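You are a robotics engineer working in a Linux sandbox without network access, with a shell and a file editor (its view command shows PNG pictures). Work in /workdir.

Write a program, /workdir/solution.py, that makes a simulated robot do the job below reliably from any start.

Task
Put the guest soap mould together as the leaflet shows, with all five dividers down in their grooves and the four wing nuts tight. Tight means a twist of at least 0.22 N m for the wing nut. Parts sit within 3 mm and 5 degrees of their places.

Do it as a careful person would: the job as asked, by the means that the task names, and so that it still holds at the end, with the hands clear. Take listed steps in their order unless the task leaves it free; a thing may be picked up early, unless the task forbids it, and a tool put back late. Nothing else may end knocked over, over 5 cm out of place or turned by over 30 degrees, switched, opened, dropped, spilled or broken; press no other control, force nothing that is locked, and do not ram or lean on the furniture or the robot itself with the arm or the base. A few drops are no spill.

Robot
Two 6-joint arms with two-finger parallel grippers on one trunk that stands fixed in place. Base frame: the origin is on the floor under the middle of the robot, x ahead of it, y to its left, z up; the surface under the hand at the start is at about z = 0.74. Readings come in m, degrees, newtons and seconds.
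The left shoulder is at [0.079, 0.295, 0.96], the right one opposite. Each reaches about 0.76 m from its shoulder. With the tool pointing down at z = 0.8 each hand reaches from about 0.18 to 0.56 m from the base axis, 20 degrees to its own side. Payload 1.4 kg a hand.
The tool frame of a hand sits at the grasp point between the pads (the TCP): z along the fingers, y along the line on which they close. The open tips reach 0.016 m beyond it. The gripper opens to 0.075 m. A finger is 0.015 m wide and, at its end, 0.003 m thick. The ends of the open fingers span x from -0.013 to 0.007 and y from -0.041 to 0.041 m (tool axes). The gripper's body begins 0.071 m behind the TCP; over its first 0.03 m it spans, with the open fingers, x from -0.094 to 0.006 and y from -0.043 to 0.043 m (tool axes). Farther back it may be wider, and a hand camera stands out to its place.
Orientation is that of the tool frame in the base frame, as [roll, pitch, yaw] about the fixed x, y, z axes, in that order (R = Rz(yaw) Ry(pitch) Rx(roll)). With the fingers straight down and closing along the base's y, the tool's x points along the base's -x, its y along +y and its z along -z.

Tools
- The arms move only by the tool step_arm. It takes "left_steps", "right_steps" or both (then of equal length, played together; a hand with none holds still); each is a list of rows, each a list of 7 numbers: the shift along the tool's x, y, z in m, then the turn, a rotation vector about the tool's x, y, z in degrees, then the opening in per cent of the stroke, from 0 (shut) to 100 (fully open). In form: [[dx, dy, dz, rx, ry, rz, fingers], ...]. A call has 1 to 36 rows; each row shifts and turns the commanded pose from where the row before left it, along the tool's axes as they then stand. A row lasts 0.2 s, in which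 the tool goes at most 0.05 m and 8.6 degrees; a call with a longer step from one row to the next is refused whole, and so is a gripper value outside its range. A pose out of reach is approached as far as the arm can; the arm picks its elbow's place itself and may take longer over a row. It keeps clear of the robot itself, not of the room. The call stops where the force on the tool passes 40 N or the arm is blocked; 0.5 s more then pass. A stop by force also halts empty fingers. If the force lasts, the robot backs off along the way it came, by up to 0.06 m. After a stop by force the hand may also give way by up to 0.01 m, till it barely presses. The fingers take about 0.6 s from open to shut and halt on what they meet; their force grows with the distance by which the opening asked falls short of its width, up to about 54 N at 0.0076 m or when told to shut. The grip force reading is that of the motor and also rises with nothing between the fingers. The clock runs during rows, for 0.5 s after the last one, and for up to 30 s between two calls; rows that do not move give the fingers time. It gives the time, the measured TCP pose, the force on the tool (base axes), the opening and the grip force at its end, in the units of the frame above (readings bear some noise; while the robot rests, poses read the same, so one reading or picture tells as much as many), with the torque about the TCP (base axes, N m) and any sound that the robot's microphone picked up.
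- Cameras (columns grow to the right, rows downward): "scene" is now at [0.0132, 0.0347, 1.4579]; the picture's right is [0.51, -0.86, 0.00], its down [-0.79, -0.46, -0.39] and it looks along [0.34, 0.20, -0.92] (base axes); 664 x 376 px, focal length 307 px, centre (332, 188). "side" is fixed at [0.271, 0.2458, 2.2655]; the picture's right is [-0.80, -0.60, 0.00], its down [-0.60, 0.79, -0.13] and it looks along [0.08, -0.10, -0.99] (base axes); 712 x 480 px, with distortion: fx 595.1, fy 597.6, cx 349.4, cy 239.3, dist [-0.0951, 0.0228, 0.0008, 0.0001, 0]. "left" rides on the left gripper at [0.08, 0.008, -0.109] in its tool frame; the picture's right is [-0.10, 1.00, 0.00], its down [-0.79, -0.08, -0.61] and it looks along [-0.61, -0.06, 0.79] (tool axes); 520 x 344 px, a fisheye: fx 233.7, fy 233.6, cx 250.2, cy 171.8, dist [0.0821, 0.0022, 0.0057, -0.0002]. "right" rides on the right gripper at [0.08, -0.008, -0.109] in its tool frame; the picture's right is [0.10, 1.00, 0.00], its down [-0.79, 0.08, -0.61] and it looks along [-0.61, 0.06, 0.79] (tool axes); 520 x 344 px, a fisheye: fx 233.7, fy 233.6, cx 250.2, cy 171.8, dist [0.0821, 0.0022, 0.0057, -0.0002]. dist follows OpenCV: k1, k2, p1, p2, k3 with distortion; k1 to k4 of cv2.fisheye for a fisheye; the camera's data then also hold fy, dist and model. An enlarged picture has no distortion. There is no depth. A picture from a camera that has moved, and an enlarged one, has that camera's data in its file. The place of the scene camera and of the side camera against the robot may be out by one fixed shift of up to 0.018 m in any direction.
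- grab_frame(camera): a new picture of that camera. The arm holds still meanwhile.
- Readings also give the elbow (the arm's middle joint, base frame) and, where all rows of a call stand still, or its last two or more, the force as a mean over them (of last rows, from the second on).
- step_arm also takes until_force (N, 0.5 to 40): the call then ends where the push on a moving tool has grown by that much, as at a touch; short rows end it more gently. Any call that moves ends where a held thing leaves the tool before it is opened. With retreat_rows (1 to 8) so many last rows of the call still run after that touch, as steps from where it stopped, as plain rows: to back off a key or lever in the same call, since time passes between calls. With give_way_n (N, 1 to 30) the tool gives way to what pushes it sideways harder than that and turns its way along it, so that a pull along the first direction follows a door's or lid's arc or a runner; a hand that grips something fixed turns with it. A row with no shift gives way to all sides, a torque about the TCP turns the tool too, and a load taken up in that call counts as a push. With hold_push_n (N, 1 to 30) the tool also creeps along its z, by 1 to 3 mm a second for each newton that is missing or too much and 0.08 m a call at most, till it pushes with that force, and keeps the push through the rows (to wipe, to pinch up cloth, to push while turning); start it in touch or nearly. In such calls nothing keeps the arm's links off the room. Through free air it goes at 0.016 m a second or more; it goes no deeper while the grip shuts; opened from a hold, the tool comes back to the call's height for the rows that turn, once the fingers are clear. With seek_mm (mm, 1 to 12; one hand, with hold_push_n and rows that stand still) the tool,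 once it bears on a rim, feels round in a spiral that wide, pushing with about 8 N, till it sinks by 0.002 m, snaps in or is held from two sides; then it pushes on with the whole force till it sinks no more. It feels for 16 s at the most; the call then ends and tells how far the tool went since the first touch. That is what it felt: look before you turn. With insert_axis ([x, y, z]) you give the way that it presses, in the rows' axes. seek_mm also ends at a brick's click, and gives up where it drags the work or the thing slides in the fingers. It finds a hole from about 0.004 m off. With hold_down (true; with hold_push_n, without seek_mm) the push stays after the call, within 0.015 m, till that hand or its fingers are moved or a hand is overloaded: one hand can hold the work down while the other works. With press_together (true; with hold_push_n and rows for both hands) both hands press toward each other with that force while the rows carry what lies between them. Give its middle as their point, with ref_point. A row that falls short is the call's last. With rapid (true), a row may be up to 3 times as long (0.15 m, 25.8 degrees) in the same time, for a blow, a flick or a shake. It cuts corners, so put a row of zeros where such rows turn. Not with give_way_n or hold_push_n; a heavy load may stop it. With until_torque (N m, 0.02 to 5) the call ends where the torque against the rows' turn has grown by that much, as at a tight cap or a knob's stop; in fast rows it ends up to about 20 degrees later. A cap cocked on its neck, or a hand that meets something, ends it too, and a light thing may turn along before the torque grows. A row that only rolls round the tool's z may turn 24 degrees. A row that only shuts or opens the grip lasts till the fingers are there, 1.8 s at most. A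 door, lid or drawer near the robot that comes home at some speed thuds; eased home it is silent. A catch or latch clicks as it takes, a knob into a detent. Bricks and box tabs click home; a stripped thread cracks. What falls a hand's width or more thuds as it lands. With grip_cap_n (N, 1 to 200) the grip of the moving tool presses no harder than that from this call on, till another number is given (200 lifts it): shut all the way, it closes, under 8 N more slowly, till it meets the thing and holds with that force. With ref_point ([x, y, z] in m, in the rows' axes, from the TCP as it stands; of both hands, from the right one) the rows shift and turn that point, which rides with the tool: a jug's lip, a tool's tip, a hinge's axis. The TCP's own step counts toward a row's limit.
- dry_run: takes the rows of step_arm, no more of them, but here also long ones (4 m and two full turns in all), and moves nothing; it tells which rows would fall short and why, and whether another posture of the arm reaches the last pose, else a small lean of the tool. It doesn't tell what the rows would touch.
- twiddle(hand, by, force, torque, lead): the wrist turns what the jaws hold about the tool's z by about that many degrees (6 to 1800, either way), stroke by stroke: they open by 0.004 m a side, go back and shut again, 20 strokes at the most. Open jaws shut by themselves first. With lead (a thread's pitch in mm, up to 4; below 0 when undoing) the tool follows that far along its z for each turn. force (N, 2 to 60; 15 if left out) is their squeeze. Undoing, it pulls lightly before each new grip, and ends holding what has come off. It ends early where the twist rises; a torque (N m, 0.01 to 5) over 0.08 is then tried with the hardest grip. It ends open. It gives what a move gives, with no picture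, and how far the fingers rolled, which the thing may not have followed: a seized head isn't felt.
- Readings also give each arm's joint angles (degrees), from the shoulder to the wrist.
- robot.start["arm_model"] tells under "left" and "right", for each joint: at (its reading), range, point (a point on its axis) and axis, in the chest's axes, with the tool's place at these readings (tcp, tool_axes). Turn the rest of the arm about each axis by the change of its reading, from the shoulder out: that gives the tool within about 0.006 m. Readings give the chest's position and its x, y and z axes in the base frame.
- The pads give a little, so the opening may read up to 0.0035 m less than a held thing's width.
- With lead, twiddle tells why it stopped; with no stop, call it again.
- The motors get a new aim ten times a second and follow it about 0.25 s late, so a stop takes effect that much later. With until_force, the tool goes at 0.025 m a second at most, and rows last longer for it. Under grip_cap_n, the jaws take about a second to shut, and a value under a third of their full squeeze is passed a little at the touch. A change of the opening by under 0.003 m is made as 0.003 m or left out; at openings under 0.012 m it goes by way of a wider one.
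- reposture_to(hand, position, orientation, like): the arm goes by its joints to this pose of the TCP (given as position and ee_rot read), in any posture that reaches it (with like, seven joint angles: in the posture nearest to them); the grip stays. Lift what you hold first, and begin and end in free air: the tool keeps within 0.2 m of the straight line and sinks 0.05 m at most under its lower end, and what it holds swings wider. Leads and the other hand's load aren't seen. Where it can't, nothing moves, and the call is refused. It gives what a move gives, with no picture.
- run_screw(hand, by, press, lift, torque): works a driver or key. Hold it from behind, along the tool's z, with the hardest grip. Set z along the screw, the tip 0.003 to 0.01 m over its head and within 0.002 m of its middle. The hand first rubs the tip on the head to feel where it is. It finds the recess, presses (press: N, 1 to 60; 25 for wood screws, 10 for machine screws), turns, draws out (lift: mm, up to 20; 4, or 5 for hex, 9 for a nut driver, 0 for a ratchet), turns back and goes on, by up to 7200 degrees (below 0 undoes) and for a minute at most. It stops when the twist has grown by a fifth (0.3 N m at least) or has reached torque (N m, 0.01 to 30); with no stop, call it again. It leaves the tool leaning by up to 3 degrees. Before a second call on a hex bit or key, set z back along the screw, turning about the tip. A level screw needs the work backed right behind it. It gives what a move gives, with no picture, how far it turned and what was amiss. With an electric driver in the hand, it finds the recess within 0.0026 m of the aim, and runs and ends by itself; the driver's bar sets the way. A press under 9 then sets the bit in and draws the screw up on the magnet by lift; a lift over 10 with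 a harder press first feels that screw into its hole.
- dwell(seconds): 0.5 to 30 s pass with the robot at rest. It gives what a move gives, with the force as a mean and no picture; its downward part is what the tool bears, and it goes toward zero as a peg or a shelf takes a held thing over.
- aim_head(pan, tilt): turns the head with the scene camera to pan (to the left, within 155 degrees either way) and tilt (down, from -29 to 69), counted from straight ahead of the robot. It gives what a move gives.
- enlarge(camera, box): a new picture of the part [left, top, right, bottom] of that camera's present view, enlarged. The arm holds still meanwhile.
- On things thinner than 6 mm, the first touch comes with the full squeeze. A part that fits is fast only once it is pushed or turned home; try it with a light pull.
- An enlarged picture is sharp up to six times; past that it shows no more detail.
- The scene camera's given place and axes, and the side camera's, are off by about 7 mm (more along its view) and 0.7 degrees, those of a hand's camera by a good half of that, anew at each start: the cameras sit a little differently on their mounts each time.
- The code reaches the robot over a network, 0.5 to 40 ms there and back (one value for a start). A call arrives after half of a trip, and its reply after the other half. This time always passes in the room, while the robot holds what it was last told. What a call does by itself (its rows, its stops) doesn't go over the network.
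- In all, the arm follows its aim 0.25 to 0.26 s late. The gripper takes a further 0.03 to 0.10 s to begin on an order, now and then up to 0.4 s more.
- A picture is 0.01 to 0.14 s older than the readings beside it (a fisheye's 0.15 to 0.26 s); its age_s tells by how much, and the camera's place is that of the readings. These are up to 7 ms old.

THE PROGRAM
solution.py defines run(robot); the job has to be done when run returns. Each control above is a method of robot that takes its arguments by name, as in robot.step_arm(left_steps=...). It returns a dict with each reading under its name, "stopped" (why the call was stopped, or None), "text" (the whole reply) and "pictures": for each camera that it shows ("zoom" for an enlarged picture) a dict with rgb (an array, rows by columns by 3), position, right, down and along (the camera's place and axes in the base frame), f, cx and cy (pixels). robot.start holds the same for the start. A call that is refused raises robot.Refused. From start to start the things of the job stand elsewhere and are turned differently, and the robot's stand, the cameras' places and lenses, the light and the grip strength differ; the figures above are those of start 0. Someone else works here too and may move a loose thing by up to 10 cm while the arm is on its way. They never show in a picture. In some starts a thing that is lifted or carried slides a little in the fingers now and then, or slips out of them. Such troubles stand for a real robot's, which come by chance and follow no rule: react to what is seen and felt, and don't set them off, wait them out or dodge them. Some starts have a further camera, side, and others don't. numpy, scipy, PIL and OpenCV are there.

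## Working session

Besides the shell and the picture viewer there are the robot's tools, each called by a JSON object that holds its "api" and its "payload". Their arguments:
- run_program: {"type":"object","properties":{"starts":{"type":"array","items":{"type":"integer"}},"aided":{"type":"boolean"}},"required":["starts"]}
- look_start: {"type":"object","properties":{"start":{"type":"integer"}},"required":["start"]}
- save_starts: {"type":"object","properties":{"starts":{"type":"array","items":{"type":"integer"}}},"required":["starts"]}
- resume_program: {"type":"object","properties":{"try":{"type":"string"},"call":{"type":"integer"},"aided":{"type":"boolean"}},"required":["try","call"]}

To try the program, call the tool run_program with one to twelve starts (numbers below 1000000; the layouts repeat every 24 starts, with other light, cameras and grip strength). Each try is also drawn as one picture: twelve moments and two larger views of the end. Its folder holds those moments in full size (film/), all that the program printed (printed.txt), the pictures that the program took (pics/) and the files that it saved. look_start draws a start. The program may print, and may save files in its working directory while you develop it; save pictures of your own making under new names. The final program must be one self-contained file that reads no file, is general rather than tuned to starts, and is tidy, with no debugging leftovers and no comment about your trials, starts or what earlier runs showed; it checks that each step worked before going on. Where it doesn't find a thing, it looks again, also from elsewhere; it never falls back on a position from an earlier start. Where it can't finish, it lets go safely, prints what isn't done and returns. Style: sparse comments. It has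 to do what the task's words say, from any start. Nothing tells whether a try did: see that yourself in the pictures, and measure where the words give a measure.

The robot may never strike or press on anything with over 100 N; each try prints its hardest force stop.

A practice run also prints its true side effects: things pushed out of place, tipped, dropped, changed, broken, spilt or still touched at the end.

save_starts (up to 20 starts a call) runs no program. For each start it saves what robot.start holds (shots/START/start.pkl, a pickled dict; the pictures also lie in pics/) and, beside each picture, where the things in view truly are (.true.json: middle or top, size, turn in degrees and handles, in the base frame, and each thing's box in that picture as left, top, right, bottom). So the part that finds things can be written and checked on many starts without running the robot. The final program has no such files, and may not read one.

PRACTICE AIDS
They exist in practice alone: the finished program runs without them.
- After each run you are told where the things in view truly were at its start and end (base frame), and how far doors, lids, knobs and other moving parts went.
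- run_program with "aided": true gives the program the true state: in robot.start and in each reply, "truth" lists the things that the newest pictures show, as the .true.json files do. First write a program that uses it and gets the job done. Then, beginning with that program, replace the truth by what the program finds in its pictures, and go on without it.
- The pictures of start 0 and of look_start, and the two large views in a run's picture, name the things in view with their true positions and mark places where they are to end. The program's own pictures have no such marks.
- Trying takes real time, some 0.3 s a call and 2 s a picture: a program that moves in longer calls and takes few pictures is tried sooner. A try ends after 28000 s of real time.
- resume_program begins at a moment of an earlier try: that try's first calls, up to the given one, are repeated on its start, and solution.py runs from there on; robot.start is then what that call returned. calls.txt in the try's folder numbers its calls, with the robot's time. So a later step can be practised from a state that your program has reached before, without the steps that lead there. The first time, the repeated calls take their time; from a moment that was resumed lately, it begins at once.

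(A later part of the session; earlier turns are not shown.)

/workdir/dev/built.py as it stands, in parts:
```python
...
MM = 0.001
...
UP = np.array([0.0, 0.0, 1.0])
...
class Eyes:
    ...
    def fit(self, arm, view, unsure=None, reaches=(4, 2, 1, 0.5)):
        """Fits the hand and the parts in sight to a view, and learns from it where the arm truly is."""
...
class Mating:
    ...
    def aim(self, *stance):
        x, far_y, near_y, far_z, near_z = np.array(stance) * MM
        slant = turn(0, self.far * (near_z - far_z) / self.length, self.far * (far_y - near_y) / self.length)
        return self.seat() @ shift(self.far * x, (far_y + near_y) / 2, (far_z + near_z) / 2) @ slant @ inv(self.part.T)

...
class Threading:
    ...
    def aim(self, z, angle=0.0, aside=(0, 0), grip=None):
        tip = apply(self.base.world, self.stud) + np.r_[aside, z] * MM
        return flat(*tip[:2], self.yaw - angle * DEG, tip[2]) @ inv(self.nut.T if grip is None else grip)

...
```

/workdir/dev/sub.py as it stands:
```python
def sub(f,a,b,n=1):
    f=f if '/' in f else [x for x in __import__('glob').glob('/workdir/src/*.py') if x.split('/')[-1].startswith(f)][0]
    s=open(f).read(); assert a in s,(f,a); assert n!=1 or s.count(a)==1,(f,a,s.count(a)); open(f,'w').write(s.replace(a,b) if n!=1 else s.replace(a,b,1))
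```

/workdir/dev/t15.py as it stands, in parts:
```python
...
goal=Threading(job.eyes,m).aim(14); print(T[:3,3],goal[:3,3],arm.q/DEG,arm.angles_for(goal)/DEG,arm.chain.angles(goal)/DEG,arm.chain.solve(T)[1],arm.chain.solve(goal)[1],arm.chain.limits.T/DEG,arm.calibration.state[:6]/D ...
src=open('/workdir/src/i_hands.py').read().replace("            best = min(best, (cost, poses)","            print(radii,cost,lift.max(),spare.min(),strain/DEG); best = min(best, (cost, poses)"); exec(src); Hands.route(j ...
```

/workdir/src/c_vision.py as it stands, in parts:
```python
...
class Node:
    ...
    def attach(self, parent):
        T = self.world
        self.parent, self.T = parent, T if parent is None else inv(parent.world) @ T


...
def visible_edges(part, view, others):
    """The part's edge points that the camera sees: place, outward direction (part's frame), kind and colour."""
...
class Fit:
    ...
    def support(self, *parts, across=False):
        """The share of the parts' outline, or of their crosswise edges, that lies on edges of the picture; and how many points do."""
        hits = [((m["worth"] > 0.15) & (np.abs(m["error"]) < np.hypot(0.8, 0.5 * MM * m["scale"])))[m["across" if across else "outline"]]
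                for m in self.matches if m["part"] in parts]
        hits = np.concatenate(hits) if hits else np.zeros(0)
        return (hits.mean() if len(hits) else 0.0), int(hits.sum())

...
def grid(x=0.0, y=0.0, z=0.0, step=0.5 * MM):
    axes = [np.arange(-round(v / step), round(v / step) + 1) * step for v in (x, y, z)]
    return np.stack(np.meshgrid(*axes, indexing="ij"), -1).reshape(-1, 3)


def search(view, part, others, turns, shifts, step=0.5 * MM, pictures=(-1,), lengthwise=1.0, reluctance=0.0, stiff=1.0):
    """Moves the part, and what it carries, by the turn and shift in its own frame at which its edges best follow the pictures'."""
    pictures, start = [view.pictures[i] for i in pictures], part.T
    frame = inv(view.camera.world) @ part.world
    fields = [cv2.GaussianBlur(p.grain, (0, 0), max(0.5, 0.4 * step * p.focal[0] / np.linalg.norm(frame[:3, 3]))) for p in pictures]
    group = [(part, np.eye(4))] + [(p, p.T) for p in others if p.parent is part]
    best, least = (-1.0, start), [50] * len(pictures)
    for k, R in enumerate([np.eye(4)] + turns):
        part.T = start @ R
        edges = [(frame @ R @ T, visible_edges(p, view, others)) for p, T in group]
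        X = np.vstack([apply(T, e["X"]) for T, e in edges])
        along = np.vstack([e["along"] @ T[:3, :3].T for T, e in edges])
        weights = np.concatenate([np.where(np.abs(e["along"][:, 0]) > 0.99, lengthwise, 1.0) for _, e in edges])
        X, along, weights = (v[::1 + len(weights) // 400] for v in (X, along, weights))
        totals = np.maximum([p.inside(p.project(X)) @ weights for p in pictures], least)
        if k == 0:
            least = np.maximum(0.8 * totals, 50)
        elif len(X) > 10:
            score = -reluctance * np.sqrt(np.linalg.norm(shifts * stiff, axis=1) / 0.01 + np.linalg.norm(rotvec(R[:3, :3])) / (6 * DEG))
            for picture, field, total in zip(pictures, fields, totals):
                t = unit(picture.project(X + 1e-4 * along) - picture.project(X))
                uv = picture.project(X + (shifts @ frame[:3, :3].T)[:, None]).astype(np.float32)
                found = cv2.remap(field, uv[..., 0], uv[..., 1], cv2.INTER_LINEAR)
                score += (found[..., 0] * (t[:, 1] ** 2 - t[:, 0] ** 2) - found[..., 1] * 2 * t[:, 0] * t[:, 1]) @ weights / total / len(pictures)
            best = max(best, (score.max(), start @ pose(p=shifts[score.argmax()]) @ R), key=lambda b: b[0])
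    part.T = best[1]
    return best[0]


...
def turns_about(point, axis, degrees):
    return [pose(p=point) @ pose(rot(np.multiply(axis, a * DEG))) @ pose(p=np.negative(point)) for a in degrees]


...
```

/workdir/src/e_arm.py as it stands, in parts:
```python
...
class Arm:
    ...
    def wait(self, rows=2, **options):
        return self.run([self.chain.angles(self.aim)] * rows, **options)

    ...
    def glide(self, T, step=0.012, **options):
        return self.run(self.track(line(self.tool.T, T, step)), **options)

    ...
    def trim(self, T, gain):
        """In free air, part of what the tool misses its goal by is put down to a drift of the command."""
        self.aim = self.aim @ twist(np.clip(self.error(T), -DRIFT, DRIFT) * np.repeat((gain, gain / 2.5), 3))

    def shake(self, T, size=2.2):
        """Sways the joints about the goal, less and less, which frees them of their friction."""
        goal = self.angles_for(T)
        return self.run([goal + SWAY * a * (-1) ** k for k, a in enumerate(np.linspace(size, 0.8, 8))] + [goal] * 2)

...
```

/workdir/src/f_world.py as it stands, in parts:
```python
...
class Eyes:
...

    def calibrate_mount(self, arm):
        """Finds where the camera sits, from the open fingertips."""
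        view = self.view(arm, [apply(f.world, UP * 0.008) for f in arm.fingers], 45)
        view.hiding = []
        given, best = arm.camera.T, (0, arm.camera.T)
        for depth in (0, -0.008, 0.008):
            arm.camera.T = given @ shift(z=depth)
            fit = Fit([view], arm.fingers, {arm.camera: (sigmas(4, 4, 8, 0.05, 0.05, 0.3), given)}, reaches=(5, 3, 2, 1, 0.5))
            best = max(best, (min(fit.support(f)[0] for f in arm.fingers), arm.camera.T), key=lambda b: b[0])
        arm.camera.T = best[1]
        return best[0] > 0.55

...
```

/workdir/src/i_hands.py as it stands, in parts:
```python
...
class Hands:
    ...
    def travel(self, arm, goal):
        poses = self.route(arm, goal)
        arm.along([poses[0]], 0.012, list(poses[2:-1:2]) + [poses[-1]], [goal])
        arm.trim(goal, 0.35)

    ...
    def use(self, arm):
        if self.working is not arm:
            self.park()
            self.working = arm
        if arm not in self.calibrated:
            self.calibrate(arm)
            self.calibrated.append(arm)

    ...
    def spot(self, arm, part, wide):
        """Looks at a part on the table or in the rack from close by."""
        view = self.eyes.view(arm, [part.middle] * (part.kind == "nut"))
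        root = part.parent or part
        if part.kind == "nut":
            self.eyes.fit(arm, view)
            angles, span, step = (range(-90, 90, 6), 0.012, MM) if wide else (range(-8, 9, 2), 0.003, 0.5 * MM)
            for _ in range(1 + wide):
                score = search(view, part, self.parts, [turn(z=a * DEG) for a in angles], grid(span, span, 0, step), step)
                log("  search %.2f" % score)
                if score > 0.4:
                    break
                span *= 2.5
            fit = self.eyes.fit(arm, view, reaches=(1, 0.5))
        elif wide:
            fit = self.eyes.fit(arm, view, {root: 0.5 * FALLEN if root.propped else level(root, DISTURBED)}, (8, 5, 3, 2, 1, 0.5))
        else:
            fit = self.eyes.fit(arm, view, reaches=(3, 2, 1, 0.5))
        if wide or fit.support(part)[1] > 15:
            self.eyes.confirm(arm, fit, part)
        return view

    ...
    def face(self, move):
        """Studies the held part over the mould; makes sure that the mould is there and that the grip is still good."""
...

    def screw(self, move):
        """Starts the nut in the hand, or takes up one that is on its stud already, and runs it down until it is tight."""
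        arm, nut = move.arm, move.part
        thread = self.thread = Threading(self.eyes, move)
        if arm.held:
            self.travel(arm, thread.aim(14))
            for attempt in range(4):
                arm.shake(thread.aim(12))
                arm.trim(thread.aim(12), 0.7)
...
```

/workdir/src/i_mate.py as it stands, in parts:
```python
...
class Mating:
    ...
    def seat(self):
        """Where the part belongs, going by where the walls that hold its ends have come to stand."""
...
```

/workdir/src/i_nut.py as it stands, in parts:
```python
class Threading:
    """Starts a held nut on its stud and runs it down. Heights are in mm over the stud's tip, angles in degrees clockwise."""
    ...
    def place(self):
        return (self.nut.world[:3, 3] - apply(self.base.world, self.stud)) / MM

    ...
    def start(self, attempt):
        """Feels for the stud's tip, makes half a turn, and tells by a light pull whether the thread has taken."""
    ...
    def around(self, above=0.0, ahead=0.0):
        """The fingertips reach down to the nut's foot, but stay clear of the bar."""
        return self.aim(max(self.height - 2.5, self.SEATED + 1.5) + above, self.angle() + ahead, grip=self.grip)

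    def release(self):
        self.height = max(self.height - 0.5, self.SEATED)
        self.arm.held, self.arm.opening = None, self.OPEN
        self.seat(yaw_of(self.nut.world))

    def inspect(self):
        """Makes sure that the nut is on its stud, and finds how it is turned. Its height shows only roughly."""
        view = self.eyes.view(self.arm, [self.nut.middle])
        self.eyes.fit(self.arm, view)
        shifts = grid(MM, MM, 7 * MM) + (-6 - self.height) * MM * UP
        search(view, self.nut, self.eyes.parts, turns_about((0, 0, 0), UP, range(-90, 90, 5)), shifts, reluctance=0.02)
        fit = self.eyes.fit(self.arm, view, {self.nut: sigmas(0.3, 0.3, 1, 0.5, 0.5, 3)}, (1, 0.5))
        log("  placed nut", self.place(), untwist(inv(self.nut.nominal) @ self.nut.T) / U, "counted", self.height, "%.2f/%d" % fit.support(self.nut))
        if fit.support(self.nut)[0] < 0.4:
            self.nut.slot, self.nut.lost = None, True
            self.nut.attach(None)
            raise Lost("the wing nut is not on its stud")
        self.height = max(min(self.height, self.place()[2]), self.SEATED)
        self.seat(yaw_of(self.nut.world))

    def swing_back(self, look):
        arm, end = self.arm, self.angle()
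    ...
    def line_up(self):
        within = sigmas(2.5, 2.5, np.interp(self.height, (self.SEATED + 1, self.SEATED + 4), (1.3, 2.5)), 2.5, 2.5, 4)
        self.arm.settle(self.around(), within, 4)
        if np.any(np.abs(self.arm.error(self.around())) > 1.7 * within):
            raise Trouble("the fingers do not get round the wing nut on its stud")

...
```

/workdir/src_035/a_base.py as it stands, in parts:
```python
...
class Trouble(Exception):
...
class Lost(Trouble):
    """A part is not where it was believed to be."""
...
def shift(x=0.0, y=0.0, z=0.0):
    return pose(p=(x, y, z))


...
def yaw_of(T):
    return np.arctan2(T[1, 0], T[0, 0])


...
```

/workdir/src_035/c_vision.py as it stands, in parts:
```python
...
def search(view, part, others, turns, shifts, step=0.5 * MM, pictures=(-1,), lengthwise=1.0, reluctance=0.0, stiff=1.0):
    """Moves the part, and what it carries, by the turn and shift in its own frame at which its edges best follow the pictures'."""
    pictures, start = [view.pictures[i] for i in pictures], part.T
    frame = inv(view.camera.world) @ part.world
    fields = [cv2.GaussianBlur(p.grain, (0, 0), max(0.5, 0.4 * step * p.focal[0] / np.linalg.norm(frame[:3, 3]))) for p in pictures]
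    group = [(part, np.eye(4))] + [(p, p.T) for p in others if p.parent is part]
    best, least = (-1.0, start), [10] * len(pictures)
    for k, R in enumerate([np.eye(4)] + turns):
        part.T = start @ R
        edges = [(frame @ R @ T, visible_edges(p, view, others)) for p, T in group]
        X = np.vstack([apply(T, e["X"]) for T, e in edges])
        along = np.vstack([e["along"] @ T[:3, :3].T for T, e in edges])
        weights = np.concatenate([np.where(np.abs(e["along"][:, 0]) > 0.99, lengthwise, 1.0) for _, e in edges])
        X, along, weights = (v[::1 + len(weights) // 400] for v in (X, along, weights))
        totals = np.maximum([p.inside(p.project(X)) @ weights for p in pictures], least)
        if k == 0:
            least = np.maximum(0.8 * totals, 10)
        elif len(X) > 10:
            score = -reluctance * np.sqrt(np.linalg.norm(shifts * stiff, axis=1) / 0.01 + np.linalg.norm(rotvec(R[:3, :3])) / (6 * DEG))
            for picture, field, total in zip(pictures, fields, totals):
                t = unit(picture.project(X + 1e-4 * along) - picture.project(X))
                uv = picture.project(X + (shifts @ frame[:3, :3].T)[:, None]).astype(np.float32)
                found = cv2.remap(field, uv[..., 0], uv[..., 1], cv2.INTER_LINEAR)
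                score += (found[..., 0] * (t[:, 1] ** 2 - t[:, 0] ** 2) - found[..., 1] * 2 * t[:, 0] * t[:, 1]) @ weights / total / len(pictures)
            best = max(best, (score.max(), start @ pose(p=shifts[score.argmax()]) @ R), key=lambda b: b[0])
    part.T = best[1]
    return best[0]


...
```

```bash
cd /workdir && python3 - <<'E'
exec(open('/workdir/dev/sub.py').read())
sub('c_v','''[50] * len(pictures)''','''[10] * len(pictures)''')
sub('c_v','''np.maximum(0.8 * totals, 50)''','''np.maximum(0.8 * totals, 10)''')
sub('i_h','''        if wide or fit.support(part)[1] > 15:
''','''        if wide or self.eyes.shows(view, part):
''')
sub('f_w','''    def calibrate_mount(''','''    def shows(self, view, part):
        return len(visible_edges(part, view, self.parts)["X"]) > 60

    def calibrate_mount(''')
sub('i_h','''        if part.kind == "nut":
            search(view, part, [part], turns_about(pivot, (0, 1, 0), range(-18, 19, 3)), grid(2 * MM, 0, 4 * MM) - 3 * MM * UP, reluctance=0.1)
        else:
            shifts = grid(4 * MM, 0, 12 * MM, MM) - 9 * MM * UP
            search(view, part, [part], turns_about(pivot, (0, 1, 0), range(-24, 25, 2)), shifts, MM, (0, -1), 0.25, 0.08, (8, 1, 1))
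''','''        if part.kind != "nut":
            shifts = grid(4 * MM, 0, 12 * MM, MM) - 9 * MM * UP
            search(view, part, [part], turns_about(pivot, (0, 1, 0), range(-24, 25, 2)), shifts, MM, (0, -1), 0.25, 0.08, (8, 1, 1))
        elif self.eyes.shows(view, part):
            search(view, part, [part], turns_about(pivot, (0, 1, 0), range(-18, 19, 3)), grid(2 * MM, 0, 4 * MM) - 3 * MM * UP, reluctance=0.1)
''')
sub('i_n','''        """Makes sure that the nut is on its stud, and finds how it is turned. Its height shows only roughly."""''','''        """Tells whether the nut is on its stud, and finds how it is turned. Its height shows only roughly."""''')
sub('i_n','''        if fit.support(self.nut)[0] < 0.4:
            self.nut.slot, self.nut.lost = None, True
            self.nut.attach(None)
            raise Lost("the wing nut is not on its stud")
        self.height = max(min(self.height, self.place()[2]), self.SEATED)
        self.seat(yaw_of(self.nut.world))
''','''        self.height = max(min(self.height, self.place()[2]), self.SEATED)
        self.seat(yaw_of(self.nut.world))
        return fit.support(self.nut)[0] > 0.45
''')
s=open('/workdir/src/i_hands.py').read()
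i=s.index('    def screw(')
s=s[:i]+'''    def start_nut(self, move):
        arm, nut, thread = move.arm, move.part, self.thread
        self.travel(arm, thread.aim(14))
        for attempt in range(4):
            arm.shake(thread.aim(12))
            arm.trim(thread.aim(12), 0.7)
            self.face(move)
            try:
                if thread.start(attempt):
                    nut.slot = move.slot
                    return thread.swing_back(True)
            except Lost:
                nut.slot, nut.lost = move.slot, False
                thread.release()
                raise
        raise Trouble("the wing nut does not take on its stud")

    def return_to_nut(self, move):
        arm, nut, thread = move.arm, move.part, self.thread
        self.use(arm)
        arm.opening = Threading.OPEN
        self.travel(arm, thread.around(35))
        if not thread.inspect():
            nut.slot, nut.lost = None, True
            nut.attach(None)
            raise Lost("the wing nut is not on its stud")
        arm.glide(thread.around(), 0.006)
        thread.line_up()

    def screw(self, move):
        """Starts the nut in the hand, or takes up one that is on its stud already, and runs it down until it is tight."""
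        arm = move.arm
        thread = self.thread = Threading(self.eyes, move)
        if arm.held:
            self.start_nut(move)
        else:
            self.return_to_nut(move)
        for stroke in range(20):
            if thread.stroke():
                break
            thread.swing_back(stroke % 4 == 3)
        else:
            raise Trouble("the wing nut does not come tight")
        thread.release()
        arm.wait(3)
        arm.glide(shift(z=0.035) @ arm.tool.T, 0.008)
        thread.inspect()
        if thread.height > Threading.SEATED + 3:
            raise Trouble("the wing nut is stuck above the bar")
        move.part.done = True
'''
open('/workdir/src/i_hands.py','w').write(s)
E
python3 dev/build.py; grep -n "def visible_edges" -A32 src/c_vision.py; grep -B1 -h "placed nut" runs/03[125]_start*/log.txt | grep -o "nu:[0-9.]*/[0-9]*" | awk -F'[:/]' '$3>100{print $2}' | sort | head -8; cat dev/drop.py | head -50; ls runs/035_start47/cp* runs/035_start63/cp* | tr '\n' ' '
```

```text
never used: ['WHITE']
undefined: set() lines 2495 longest 160
135:def visible_edges(part, view, others):
136-    """The part's edge points that the camera sees: place, outward direction (part's frame), kind and colour."""
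137-    rows = part.shape.rows
138-    eye = apply(inv(part.world), view.camera.world[:3, 3])
139-    P, along, a, b = rows[:, :3], rows[:, 3:6], rows[:, 6:9], rows[:, 9:12]
140-    radius, kind = rows[:, 12:13], rows[:, 13]
141-    sight = unit(eye - P)
142-    fa, fb = np.sum(a * sight, 1), np.sum(b * sight, 1)
143-    out = unit(np.cross(along, sight))
144-    rod, hole = kind == ROD, kind == HOLE
145-    out *= np.where(rod, a[:, 0], np.sign(np.sum(out * np.where(hole[:, None], b, a + b), 1)))[:, None]
146-    rim = np.minimum(fa, fb) < 0.0
147-    held = part.parent is not None and part.parent is view.camera.parent and part.shape.colour != BLACK
148-    bisector = unit(a + b)
149-    axis = P - radius * bisector / np.maximum(np.sum(bisector * a, 1, keepdims=True), 0.5)
150-    X = np.where(rod[:, None], P + radius * out, axis + radius * np.where(rim[:, None], out, bisector))
151-    keep = np.where(hole | (kind == RING), fa > 0.3, rod | np.where(rim, np.maximum(fa, fb) > 0.0, np.minimum(fa, fb) > (0.05 if held else 0.15)))
152-    keep &= np.abs(np.sum(along * sight, 1)) < 0.96
153-    index = np.flatnonzero(keep)
154-    world = apply(part.world, X[index])
155-    exempt = (kind[index] != PLAIN) & (part.shape.colour != STEEL)
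156-    eye = view.camera.world[:3, 3]
157-    beyond = world + 0.12 * unit(world - eye) + 0.001 * out[index] @ part.world[:3, :3].T
158-    seen = ~hidden(part, eye, world, max(0.45 * MM, 0.35 * part.shape.rounding)) | exempt
159-    alike = np.zeros(len(index), bool)
160-    for other in others:
161-        if other is not part:
162-            seen &= ~hidden(other, eye, world, -0.3 * MM)
163-            if other.shape.colour == part.shape.colour:
164-                alike |= hidden(other, eye, beyond, 0.0)
165-    for other in view.hiding:
166-        seen &= ~hidden(other, eye, world, -1.0 * MM)
167-    index, alike = index[seen], alike[seen]
0.54
0.60
0.60
0.64
0.64
0.66
0.70
0.71
exec(open('/workdir/dev/aid.py').read())
def practise(robot,cp,seed,n,kind='bar',lo=0.55):
    job=restore(Counted(robot),cp); rng=np.random.default_rng(seed); left=[n]; _deliver=Job.deliver
    def deliver(self,move):
        if move.part.kind==kind and (move.slot is not None or lo<0.5):
            if not left[0]: raise SystemExit
            left[0]-=1; arm=move.arm; part=move.part
            goal=(Mating(self.eyes,move).hover() if kind!='nut' else Threading(self.eyes,move).aim(14)) if move.slot is not None else shift(z=0.02)@move.goal@inv(part.T)
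            goal=shift(*rng.normal(0,0.012,2))@goal@turn(z=rng.normal(0,0.2))
            poses=self.route(arm,goal); k=max(int(len(poses)*rng.uniform(lo,1.0)),3); poses=poses[:k]
            arm.along([poses[0]],0.012,list(poses[2:-1:2])+[poses[-1]],[poses[-1]]); arm.held=None; part.attach(None); part.lost=True
            log('DROP at',part.middle*1000); arm.jaws(0.06); raise Lost('dropped on purpose')
        return _deliver(self,move)
    Job.deliver=deliver
    _stock=Job.take_stock
    def stock(self):
        _stock(self); log('  truth',[(t['centre'],t.get('yaw'),t.get('tilt'),t['foot_top_z']) for t in TRUTH if KEY.get(t['name'])==kind])
    Job.take_stock=stock
    unsure=False; bad=0
    try:
        for _ in range(60):
            try:
                if unsure or any(p.lost for p in job.parts): job.take_stock()
                unsure=False; job.step()
            except Trouble as e:
                log('TROUBLE',e.args[0]); unsure=True; bad=0 if 'purpose' in e.args[0] else bad+1
                if bad>2: break
                if isinstance(e,Stuck): job.place=None
                elif job.move: job.planner.discourage(job.move) if bad else None
    except SystemExit: pass
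    except Exception: log(traceback.format_exc())
    log('END')
runs/035_start47/cp1018.pkl runs/035_start47/cp1062.pkl runs/035_start47/cp1106.pkl runs/035_start47/cp115.pkl runs/035_start47/cp12.pkl runs/035_start47/cp129.pkl runs/035_start47/cp143.pkl runs/035_start47/cp158.pkl runs/035_start47/cp171.pkl runs/035_start47/cp194.pkl runs/035_start47/cp208.pkl runs/035_start47/cp222.pkl runs/035_start47/cp235.pkl runs/035_start47/cp261.pkl runs/035_start47/cp279.pkl runs/035_start47/cp304.pkl runs/035_start47/cp328.pkl runs/035_start47/cp353.pkl runs/035_start47/cp380.pkl runs/035_start47/cp405.pkl runs/035_start47/cp439.pkl runs/035_start47/cp466.pkl runs/035_start47/cp492.pkl runs/035_start47/cp515.pkl runs/035_start47/cp539.pkl runs/035_start47/cp57.pkl runs/035_start47/cp612.pkl runs/035_start47/cp675.pkl runs/035_start47/cp691.pkl runs/035_start47/cp706.pkl runs/035_start47/cp724.pkl runs/035_start47/cp740.pkl runs/035_start47/cp76.pkl runs/035_start47/cp801.pkl runs/035_start47/cp886.pkl runs/035_start47/cp930.pkl runs/035_start47/cp974.pkl runs/035_start47/cp99.pkl runs/035_start63/cp1005.pkl runs/035_start63/cp1027.pkl runs/035_start63/cp113.pkl runs/035_start63/cp12.pkl runs/035_start63/cp126.pkl runs/035_start63/cp139.pkl runs/035_start63/cp152.pkl runs/035_start63/cp165.pkl runs/035_start63/cp191.pkl runs/035_start63/cp209.pkl runs/035_start63/cp235.pkl runs/035_start63/cp259.pkl runs/035_start63/cp283.pkl runs/035_start63/cp309.pkl runs/035_start63/cp335.pkl runs/035_start63/cp363.pkl runs/035_start63/cp430.pkl runs/035_start63/cp458.pkl runs/035_start63/cp486.pkl runs/035_start63/cp511.pkl runs/035_start63/cp56.pkl runs/035_start63/cp576.pkl runs/035_start63/cp592.pkl runs/035_start63/cp606.pkl runs/035_start63/cp620.pkl runs/035_start63/cp635.pkl runs/035_start63/cp707.pkl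 runs/035_start63/cp75.pkl runs/035_start63/cp772.pkl runs/035_start63/cp829.pkl runs/035_start63/cp873.pkl runs/035_start63/cp917.pkl runs/035_start63/cp93.pkl runs/035_start63/cp961.pkl 
```

```bash
cd /workdir && ls && python3 dev/build.py && wc -l src/*.py dev/built.py && cat dev/stub.py
```

```text
data
dev
pics
runs
shots
solution.py
src
src_032
src_035
start0
never used: ['WHITE']
undefined: set() lines 2495 longest 160
   103 src/a_base.py
   211 src/b_shapes.py
   398 src/c_vision.py
    57 src/d_chain.py
   223 src/e_arm.py
   117 src/f_world.py
   282 src/g_survey.py
   409 src/h_plan.py
   347 src/i_hands.py
   112 src/i_mate.py
   121 src/i_nut.py
   161 src/j_job.py
  2495 dev/built.py
  5036 total
exec(open('/workdir/dev/aid.py').read())
def run(robot):
    job=Job(Counted(robot)); job.PATIENCE=6
    try: job.work(); job.finish()
    except Exception: log(traceback.format_exc())
    log('END',job.undone())
```

```bash
cd /workdir && cat dev/t8.py && (timeout 560 python3 dev/t8.py a 1 6 7 > /tmp/t8a.txt 2>&1 & timeout 560 python3 dev/t8.py a 9 20 22 > /tmp/t8b.txt 2>&1; wait); cut -c1-200 /tmp/t8a.txt | head -70; cut -c1-200 /tmp/t8b.txt | head -70
```

```text
exec(open('/workdir/dev/fake.py').read())
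def log(*a):
    if a[0] in('TROUBLE','base'): out.append(' '.join(str(v) for v in a))
def checkpoint(j): pass
def say(m):
    g=GRASPS[m.part.kind]; return '%s%s %s c%.1f dx%d l%d%s'%(m.part.kind,'>%d'%m.slot if m.slot is not None else ' RELAY',m.arm.hand[0],m.cost,g.along[m.grasp],g.lean[m.grasp],' tip%d/%d'%tuple(np.round(m.tip[::2]/DEG)) if m.tip is not None and m.tip.any() else '')
class Sim(Job):
    PATIENCE=3
    def use(s,a): pass
    def take_stock(s): pass
    def carry_out(s,m):
        p=m.part; arm=m.arm; g=GRASPS[p.kind].poses[m.grasp]; T=shift(z=0.02)@p.world@tipped(m.tip)@g; note=''
        arm.tool.T=T; arm.q=arm.angles_for(T); arm.held=p; p.parent=arm.tool; p.T=inv(g); arm.opening=0; arm.width=GRASPS[p.kind].thickness[m.grasp]
        goal=shift(z=0.02)@m.goal@g if m.slot is None else Threading(s.eyes,m).aim(14) if p.kind=='nut' else Mating(s.eyes,m).hover()
        try:
            P=s.route(arm,goal); void=np.sum(lookup(s.survey.table,P[:,:3,3])==0); note=' VOID%d'%void if void else ''
            if p.kind=='bar':
                mask=np.zeros_like(s.survey.table)
                for w in s.parts:
                    if w.kind in WALLS and w.parent is None: paint(mask,apply(w.world,w.shape.hull.corners),1)
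                over=lookup(mask,spread(P@p.T,lattice(p.shape.block(),0.008))).any(-1).mean(); note+=' OVER%.2f'%over if over else ''
        except Trouble as e: note=' BLOCKED'
        arm.held=None
        if m.cost>5 or m.slot is None or note: out.append(say(m)+note)
        p.parent=None; p.T=m.goal; p.slot=m.slot
        if m.slot is not None: p.attach(s.base); p.done=True; p.nominal=p.T
    def drag(s,a,stud,g,pull):
        s.base.T=dragged(s.base.T,stud,pull*0.92)[-1]@flat(*rng.normal(0,0.002,2),rng.normal(0,0.015),0); out.append('%s%.0f'%(a.hand[0].upper(),np.linalg.norm(pull)/MM)); return True
def play(*a,**k): pass
def parked(a): return 0
def setup(n):
    r=Fake(n%24); j=Sim(r); sv=j.survey; P,sv.clutter,sv.table=pickle.load(open(f'/workdir/data/found{n%24}.pkl','rb'))
    j.parts+=[Part(k,T) for k,T in P]
    for p in j.parts:
        if p.kind in DIVIDERS: p.attach(j.eyes.of('rack')[0])
    th=[t for t in truth(n) if t['name']=='mould base'][0]; off=np.r_[j.base.middle[:2]-th['centre'][:2],0]
    if n>=24:
        off+=np.r_[rng.normal(0,0.008,2),0]
        for p in j.loose():
            for k in range(20 if p.parent is None else 0):
                T=p.T@flat(*rng.normal(0,0.015,2),rng.normal(0,0.25),0); rim=outline(p.kind)
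                if j.planner.ground(p).gap(T,rim,0.024)>0 and lookup(depth_inside(sv.table),apply(T,rim)).min()>0.01 and T[0,3]<max(p.T[0,3],0.5): p.T=T; break
    for a in j.arms: a.calibration.state[17:20]=off
    return j
def picture(pl):
    h=np.clip((pl.ground().heights[0]-TABLE)/0.12,0,1)**0.5*255; return np.dstack([h,pl.survey.table*80+h*0.5,h*0])[::-1,::-1][120:460,60:600].astype(np.uint8)
out=[]
if __name__=='__main__' and len(sys.argv)>2:
  ims=[];N=list(map(int,sys.argv[2:]))
  for n in N:
    rng=np.random.default_rng(n); j=setup(n); out=[]; t0=time.time(); j.work()
    ims.append(picture(j.planner))
    print(n,'%.0fs'%(time.time()-t0),'FAILED' if j.undone() else '',np.r_[j.base.T[:2,3],yaw_of(j.base.T)/DEG],' | '.join(out),flush=True)
  mosaic(ims,f'/workdir/pics/{sys.argv[1]}.png',cols=4,size=(430,270),tags=N)
1 51s  [ 0.41  0.03 90.7 ] bar RELAY l c7.1 dx10 l-10 OVER0.72 | bar RELAY l c9.5 dx-10 l-10 OVER0.53 | nut RELAY r c3.4 dx0 l-12 | nut RELAY r c3.5 dx0 l-12 | R90 | L90 | L79 | long RELAY l c3.2 dx0 
6 51s  [ 0.38  0.12 91.96] bar RELAY r c5.1 dx52 l-26 | bar RELAY l c8.5 dx10 l-10 OVER0.64 | nut RELAY l c3.3 dx0 l-12 | nut RELAY l c4.6 dx12 l-12 | L90 | L90 | L45 | blue>0 r c2.7 dx44 l-26 VOID8 |
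7 53s  [ 0.41  0.24 91.13] bar RELAY l c5.5 dx10 l-18 OVER0.10 | bar RELAY l c9.4 dx38 l-26 OVER0.30 | L50 | L25 | L90 | long RELAY l c4.9 dx-35 l-18 | L50 | L90 | short RELAY l c3.2 dx12 l-18
9 53s  [ 0.35  0.08 87.77] bar RELAY r c3.5 dx10 l-10 | bar RELAY l c6.6 dx-10 l-10 OVER0.32 | nut RELAY l c3.8 dx0 l-12 | R50 | L90 | L90 | L90 | L38 | long RELAY l c3.1 dx0 l-10 | short RELAY l c3.0
20 43s  [ 0.46  0.24 90.82] bar RELAY l c4.4 dx10 l-10 | nut RELAY l c3.9 dx12 l-12 | L50 | L50 | L90 | base [ -1.3  -12.28   0.     0.     0.    -0.69]
22 48s  [ 0.33  0.13 87.72] bar RELAY l c4.5 dx0 l-18 | bar RELAY l c4.1 dx-10 l0 | nut RELAY r c3.6 dx0 l-12 | L90 | L90 | long RELAY l c3.4 dx-18 l0 | L71 | nut RELAY r c4.9 dx12 l-42
```

```bash
cd /workdir && cat src/j_job.py src/i_nut.py
```

```text
# ---------------------------------------------------------------- the job

class Job(Hands):
    PATIENCE = 16

    def __init__(self, robot):
        super().__init__(robot)
        self.move = self.place = None
        self.pulls_left = 0

    def loose(self, kind=None):
        return [p for p in self.parts if p.kind in SLOTS and p.slot is None and kind in (None, p.kind)]

    def free(self, kind):
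        return [i for i in range(len(SLOTS[kind])) if i not in [p.slot for p in self.eyes.of(kind)]]

    def undone(self):
        counts = {kind: len(slots) - sum(p.done for p in self.eyes.of(kind)) for kind, slots in SLOTS.items()}
        return {kind: n for kind, n in counts.items() if n}

    def withdraw(self):
        arm = self.working
        if arm:
            if arm.held and arm.held.slot is not None:
                self.thread.release()
            if not arm.held:
                arm.jaws(min(max(arm.opening, arm.width + 0.014), STROKE))
            arm.glide(shift(z=0.03) @ arm.tool.T, 0.006)
            self.park()

    def take_stock(self):
        """Gets the arms out of the picture and looks over the table, from more sides while anything is missing."""
        self.withdraw()
        for pan, tilt in ((15, 58), (-15, 55), (42, 55), (10, 45)):
            self.survey.run(pan, tilt)
            log("STOCK", self.survey.missing(), [(p.kind, p.middle[:2].round(3).tolist()) for p in self.loose() if p.parent is None])
            if self.survey.wanted("bar") and self.eyes.of("base") and not any(arm.held for arm in self.arms):
                lost = [p.middle * (1, 1, 0) + (TABLE + 0.035) * UP for p in self.survey.phantoms if p.shape.name == "clamp bar"]
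                any(self.hunt(spot) for spot in self.survey.traces("bar") + lost[-1:])
                self.park()
                self.survey.find_clutter()
            if not self.survey.missing():
                return
        if not self.eyes.of("base"):
            raise Stuck("the mould base is not to be found")

    def put_aside(self, move):
        """Gives a move whose part is in the hand a free spot for its goal."""
        aside = None if move.part.kind in DIVIDERS else self.planner.relay(move.part, begun=move).goal
        move.slot, move.goal = None, move.origin if aside is None else aside

    def deliver(self, move):
        self.use(move.arm)
        move.tries += 1
        if move.tries > 2 and move.part.kind not in DIVIDERS:
            self.put_aside(move)
        if move.slot is None:
            self.set_down(move)
        elif move.part.kind == "nut":
            self.screw(move)
        else:
            self.insert(move)

    def carry_out(self, move):
        log("MOVE", say(move))
        self.move = move
        self.take(move)
        if move.arm.held:
            self.deliver(move)

    def fetch_base(self):
        """Takes one step toward having the base within easy reach of both arms; tells whether one was needed."""
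        planner, base = self.planner, self.base
        if self.place is None:
            for arm in self.arms[::-1]:
                if arm not in self.calibrated:
                    self.use(arm)
            self.place, self.pulls_left = planner.choose_place(base, self.loose(), {kind: self.free(kind) for kind in SLOTS}), 12
            log("PLACE", untwist(inv(base.T) @ self.place) / U)
        if not self.pulls_left:
            return False
        workable = np.isfinite(planner.convenience(base.T[None], {"nut": ([], self.free("nut") or [0])})[0])
        if workable and np.linalg.norm(apply(self.place, STUDS) - apply(base.T, STUDS), axis=1).mean() < 0.012:
            self.place = base.T
        move = planner.clearing(base, self.place, self.loose())
        drag = None if move else planner.next_drag(base, self.place, 0.006 if workable else -0.006)
        if move:
            self.carry_out(move)
        elif drag:
            self.pulls_left -= 1
            if not self.drag(*drag):
                self.pulls_left //= 3
        elif np.any(self.place != base.T):
            log("base", untwist(inv(self.place) @ base.T) / U)
            self.place = base.T
        else:
            self.pulls_left = 0
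        return True

    def step(self):
        if self.move and self.move.arm.held:
            return self.deliver(self.move)
        self.move = None
        checkpoint(self)
        kind = next(iter(self.undone()))
        fallen = self.eyes.of("on_edge") + [p for p in self.loose() if p.propped]
        for part in fallen:
            move = self.planner.relay(part) if part.kind not in (kind, *DIVIDERS) else None
            if move and np.isfinite(move.cost):
                return self.carry_out(move)
        if self.fetch_base():
            return
        started = [p for p in self.eyes.of(kind) if p.slot is not None and not p.done]
        if started and not self.loose(kind):
            self.move = self.planner.retightening(started[0])
            self.screw(self.move)
        elif self.loose(kind):
            parts = [p for p in fallen if p.kind == kind] or self.loose(kind)
            self.carry_out(self.planner.next_move(parts, {i: self.base.world @ SLOTS[kind][i] for i in self.free(kind)}))
        else:
            raise Stuck(f"a {SHAPES[kind].name} is not to be had")

    def work(self):
        play({arm: [parked(arm)] * 3 for arm in self.arms})
        unsure, troubles = True, 0
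        for _ in range(90):
            try:
                if unsure or any(part.lost for part in self.parts):
                    self.take_stock()
                unsure = False
                if not self.undone():
                    break
                self.step()
            except Trouble as trouble:
                log("TROUBLE", trouble.args[0])
                unsure, troubles = True, troubles + 1
                if troubles > self.PATIENCE:
                    break
                if isinstance(trouble, Stuck):
                    self.place = None
                elif self.move:
                    self.planner.discourage(self.move)

    def finish(self):
        """Leaves the hands empty and clear, and says what is left to do."""
        with suppress(Trouble):
            if self.move and self.move.arm.held and self.move.part.slot is None:
                self.put_aside(self.move)
                self.deliver(self.move)
        with suppress(Trouble):
            self.withdraw()
        for kind, count in self.undone().items():
            print(f"Not done: {count} x {SHAPES[kind].name}")


def run(robot):
    job = Job(robot)
    job.work()
    job.finish()


class Threading:
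    """Starts a held nut on its stud and runs it down. Heights are in mm over the stud's tip, angles in degrees clockwise."""

    TIGHT, OPEN, SEATED = 0.42, 0.054, -ENTRY["nut"] / MM

    def __init__(self, eyes, move):
        self.eyes, self.arm, self.nut, self.base = eyes, move.arm, move.part, eyes.of("base")[0]
        self.stud, self.yaw = STUDS[move.slot], yaw_of(move.goal)
        self.grip = inv(GRASPS["nut"].poses[move.grasp])
        self.height = -4.5 if move.arm.held else self.place()[2]

    def aim(self, z, angle=0.0, aside=(0, 0), grip=None):
        tip = apply(self.base.world, self.stud) + np.r_[aside, z] * MM
        return flat(*tip[:2], self.yaw - angle * DEG, tip[2]) @ inv(self.nut.T if grip is None else grip)

    def place(self):
        return (self.nut.world[:3, 3] - apply(self.base.world, self.stud)) / MM

    def angle(self):
        return wrap(self.yaw - yaw_of(self.nut.world) - np.pi / 2) / DEG + 90

    def say(self, tag):  # dev
        log("  ", tag, self.place(), "%.1f" % self.angle(), self.arm.force, self.arm.torque, self.arm.width)

    def sweep(self, z, start, end, step):
        return self.arm.track([self.aim(z, a) for a in np.linspace(start, end, 2 + int(abs(end - start) / step))[1:]])

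    def start(self, attempt):
        """Feels for the stud's tip, makes half a turn, and tells by a light pull whether the thread has taken."""
        arm, press = self.arm, -7 - attempt % 3
        arm.glide(self.aim(4), 0.003)
        arm.settle(self.aim(4), sigmas(0.8, 0.8, 2, 1, 1, 1), 4)
        self.say("above")
        radii = np.r_[np.linspace(0.5, 2.5 + 0.6 * attempt, 18 + 4 * attempt), np.linspace(2, 0, 4)]
        spiral = [self.aim(press, 0, r * np.array([np.cos(0.8 * k), np.sin(0.8 * k)])) for k, r in enumerate(radii)]
        arm.run(arm.track(line(arm.tool.T, self.aim(press), 0.002) + spiral))
        self.say("spiral")
        arm.run(self.sweep(press - 2, 0, 180, 7.8))
        self.say("turned")
        before = self.place()[2]
        arm.run(arm.track([self.aim(before + z, 180) for z in (3, 7, 7)]))
        self.say("pulled")
        taken = self.place()[2] < before + 4.5
        if taken:
            arm.run(arm.track([self.aim(self.height, 180)] * 2))
        else:
            arm.run(self.sweep(0, 180, 0, 7.8))
            arm.glide(self.aim(12), 0.004)
        return taken

    def seat(self, yaw):
        """Notes where the nut sits on its stud, turned so that the next stroke has most of its range ahead."""
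        self.nut.parent, self.nut.T = self.base, flat(*self.stud[:2], yaw - yaw_of(self.base.world), STUD_TOP + self.height * MM)
        if not -20 < self.angle() <= 160:
            self.nut.T = self.nut.T @ turn(z=np.pi)
        self.nut.nominal = self.nut.T

    def around(self, above=0.0, ahead=0.0):
        """The fingertips reach down to the nut's foot, but stay clear of the bar."""
        return self.aim(max(self.height - 2.5, self.SEATED + 1.5) + above, self.angle() + ahead, grip=self.grip)

    def release(self):
        self.height = max(self.height - 0.5, self.SEATED)
        self.arm.held, self.arm.opening = None, self.OPEN
        self.seat(yaw_of(self.nut.world))

    def inspect(self):
        """Tells whether the nut is on its stud, and finds how it is turned. Its height shows only roughly."""
        view = self.eyes.view(self.arm, [self.nut.middle])
        self.eyes.fit(self.arm, view)
        shifts = grid(MM, MM, 7 * MM) + (-6 - self.height) * MM * UP
        search(view, self.nut, self.eyes.parts, turns_about((0, 0, 0), UP, range(-90, 90, 5)), shifts, reluctance=0.02)
        fit = self.eyes.fit(self.arm, view, {self.nut: sigmas(0.3, 0.3, 1, 0.5, 0.5, 3)}, (1, 0.5))
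        log("  placed nut", self.place(), untwist(inv(self.nut.nominal) @ self.nut.T) / U, "counted", self.height, "%.2f/%d" % fit.support(self.nut))
        self.height = max(min(self.height, self.place()[2]), self.SEATED)
        self.seat(yaw_of(self.nut.world))
        return fit.support(self.nut)[0] > 0.45

    def swing_back(self, look):
        arm, end = self.arm, self.angle()
        self.release()
        left = np.linspace(1, 0, 2 + int(abs(end - self.angle()) / 23))[1:]
        arc = [self.around(5 * min(4 * t, 1), t * (end - self.angle())) for t in left]
        arm.run([arm.chain.angles(arm.aim)] + arm.track(arc), rapid=True)
        arm.trim(self.around(), 0.3)
        if look:
            self.eyes.fit(arm, self.eyes.view(arm))
        e = arm.error(self.around())  # dev
        self.line_up()
        log("   back", e / U, arm.error(self.around()) / U)

    def line_up(self):
        within = sigmas(2.5, 2.5, np.interp(self.height, (self.SEATED + 1, self.SEATED + 4), (1.3, 2.5)), 2.5, 2.5, 4)
        self.arm.settle(self.around(), within, 4)
        if np.any(np.abs(self.arm.error(self.around())) > 1.7 * within):
            raise Trouble("the fingers do not get round the wing nut on its stud")

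    def stroke(self):
        """Grips the hub and turns it on by half a turn, slowly once the bar is near; tells whether it came tight."""
        arm, nut, z = self.arm, self.nut, self.height - 0.5
        nut.attach(arm.tool)
        nut.T[1, 3] = 0
        arm.held, arm.opening = nut, 0
        free = z > self.SEATED + 1.2
        path = [arm.chain.angles(arm.aim)] + self.sweep(z, self.angle(), 180, 23 if free else 7.8)
        stopped = arm.run(path, until_torque=0.33, rapid=free)
        self.say("stroke")
        if not 0.01 < arm.width < 0.017:
            raise Trouble("the fingers missed the hub of the wing nut")
        while stopped:
            start = self.angle()
            for extra in range(4, 25, 4):
                arm.run(arm.track([self.aim(z, start + extra)] * 3))
                self.say("  extra %d" % extra)
                if arm.torque[2] > self.TIGHT:
                    arm.run([arm.q] * 2)
                    return True
            stopped = self.angle() < 170 and arm.run(self.sweep(z, self.angle(), 180, 7.8), until_torque=0.33)
        return False
```

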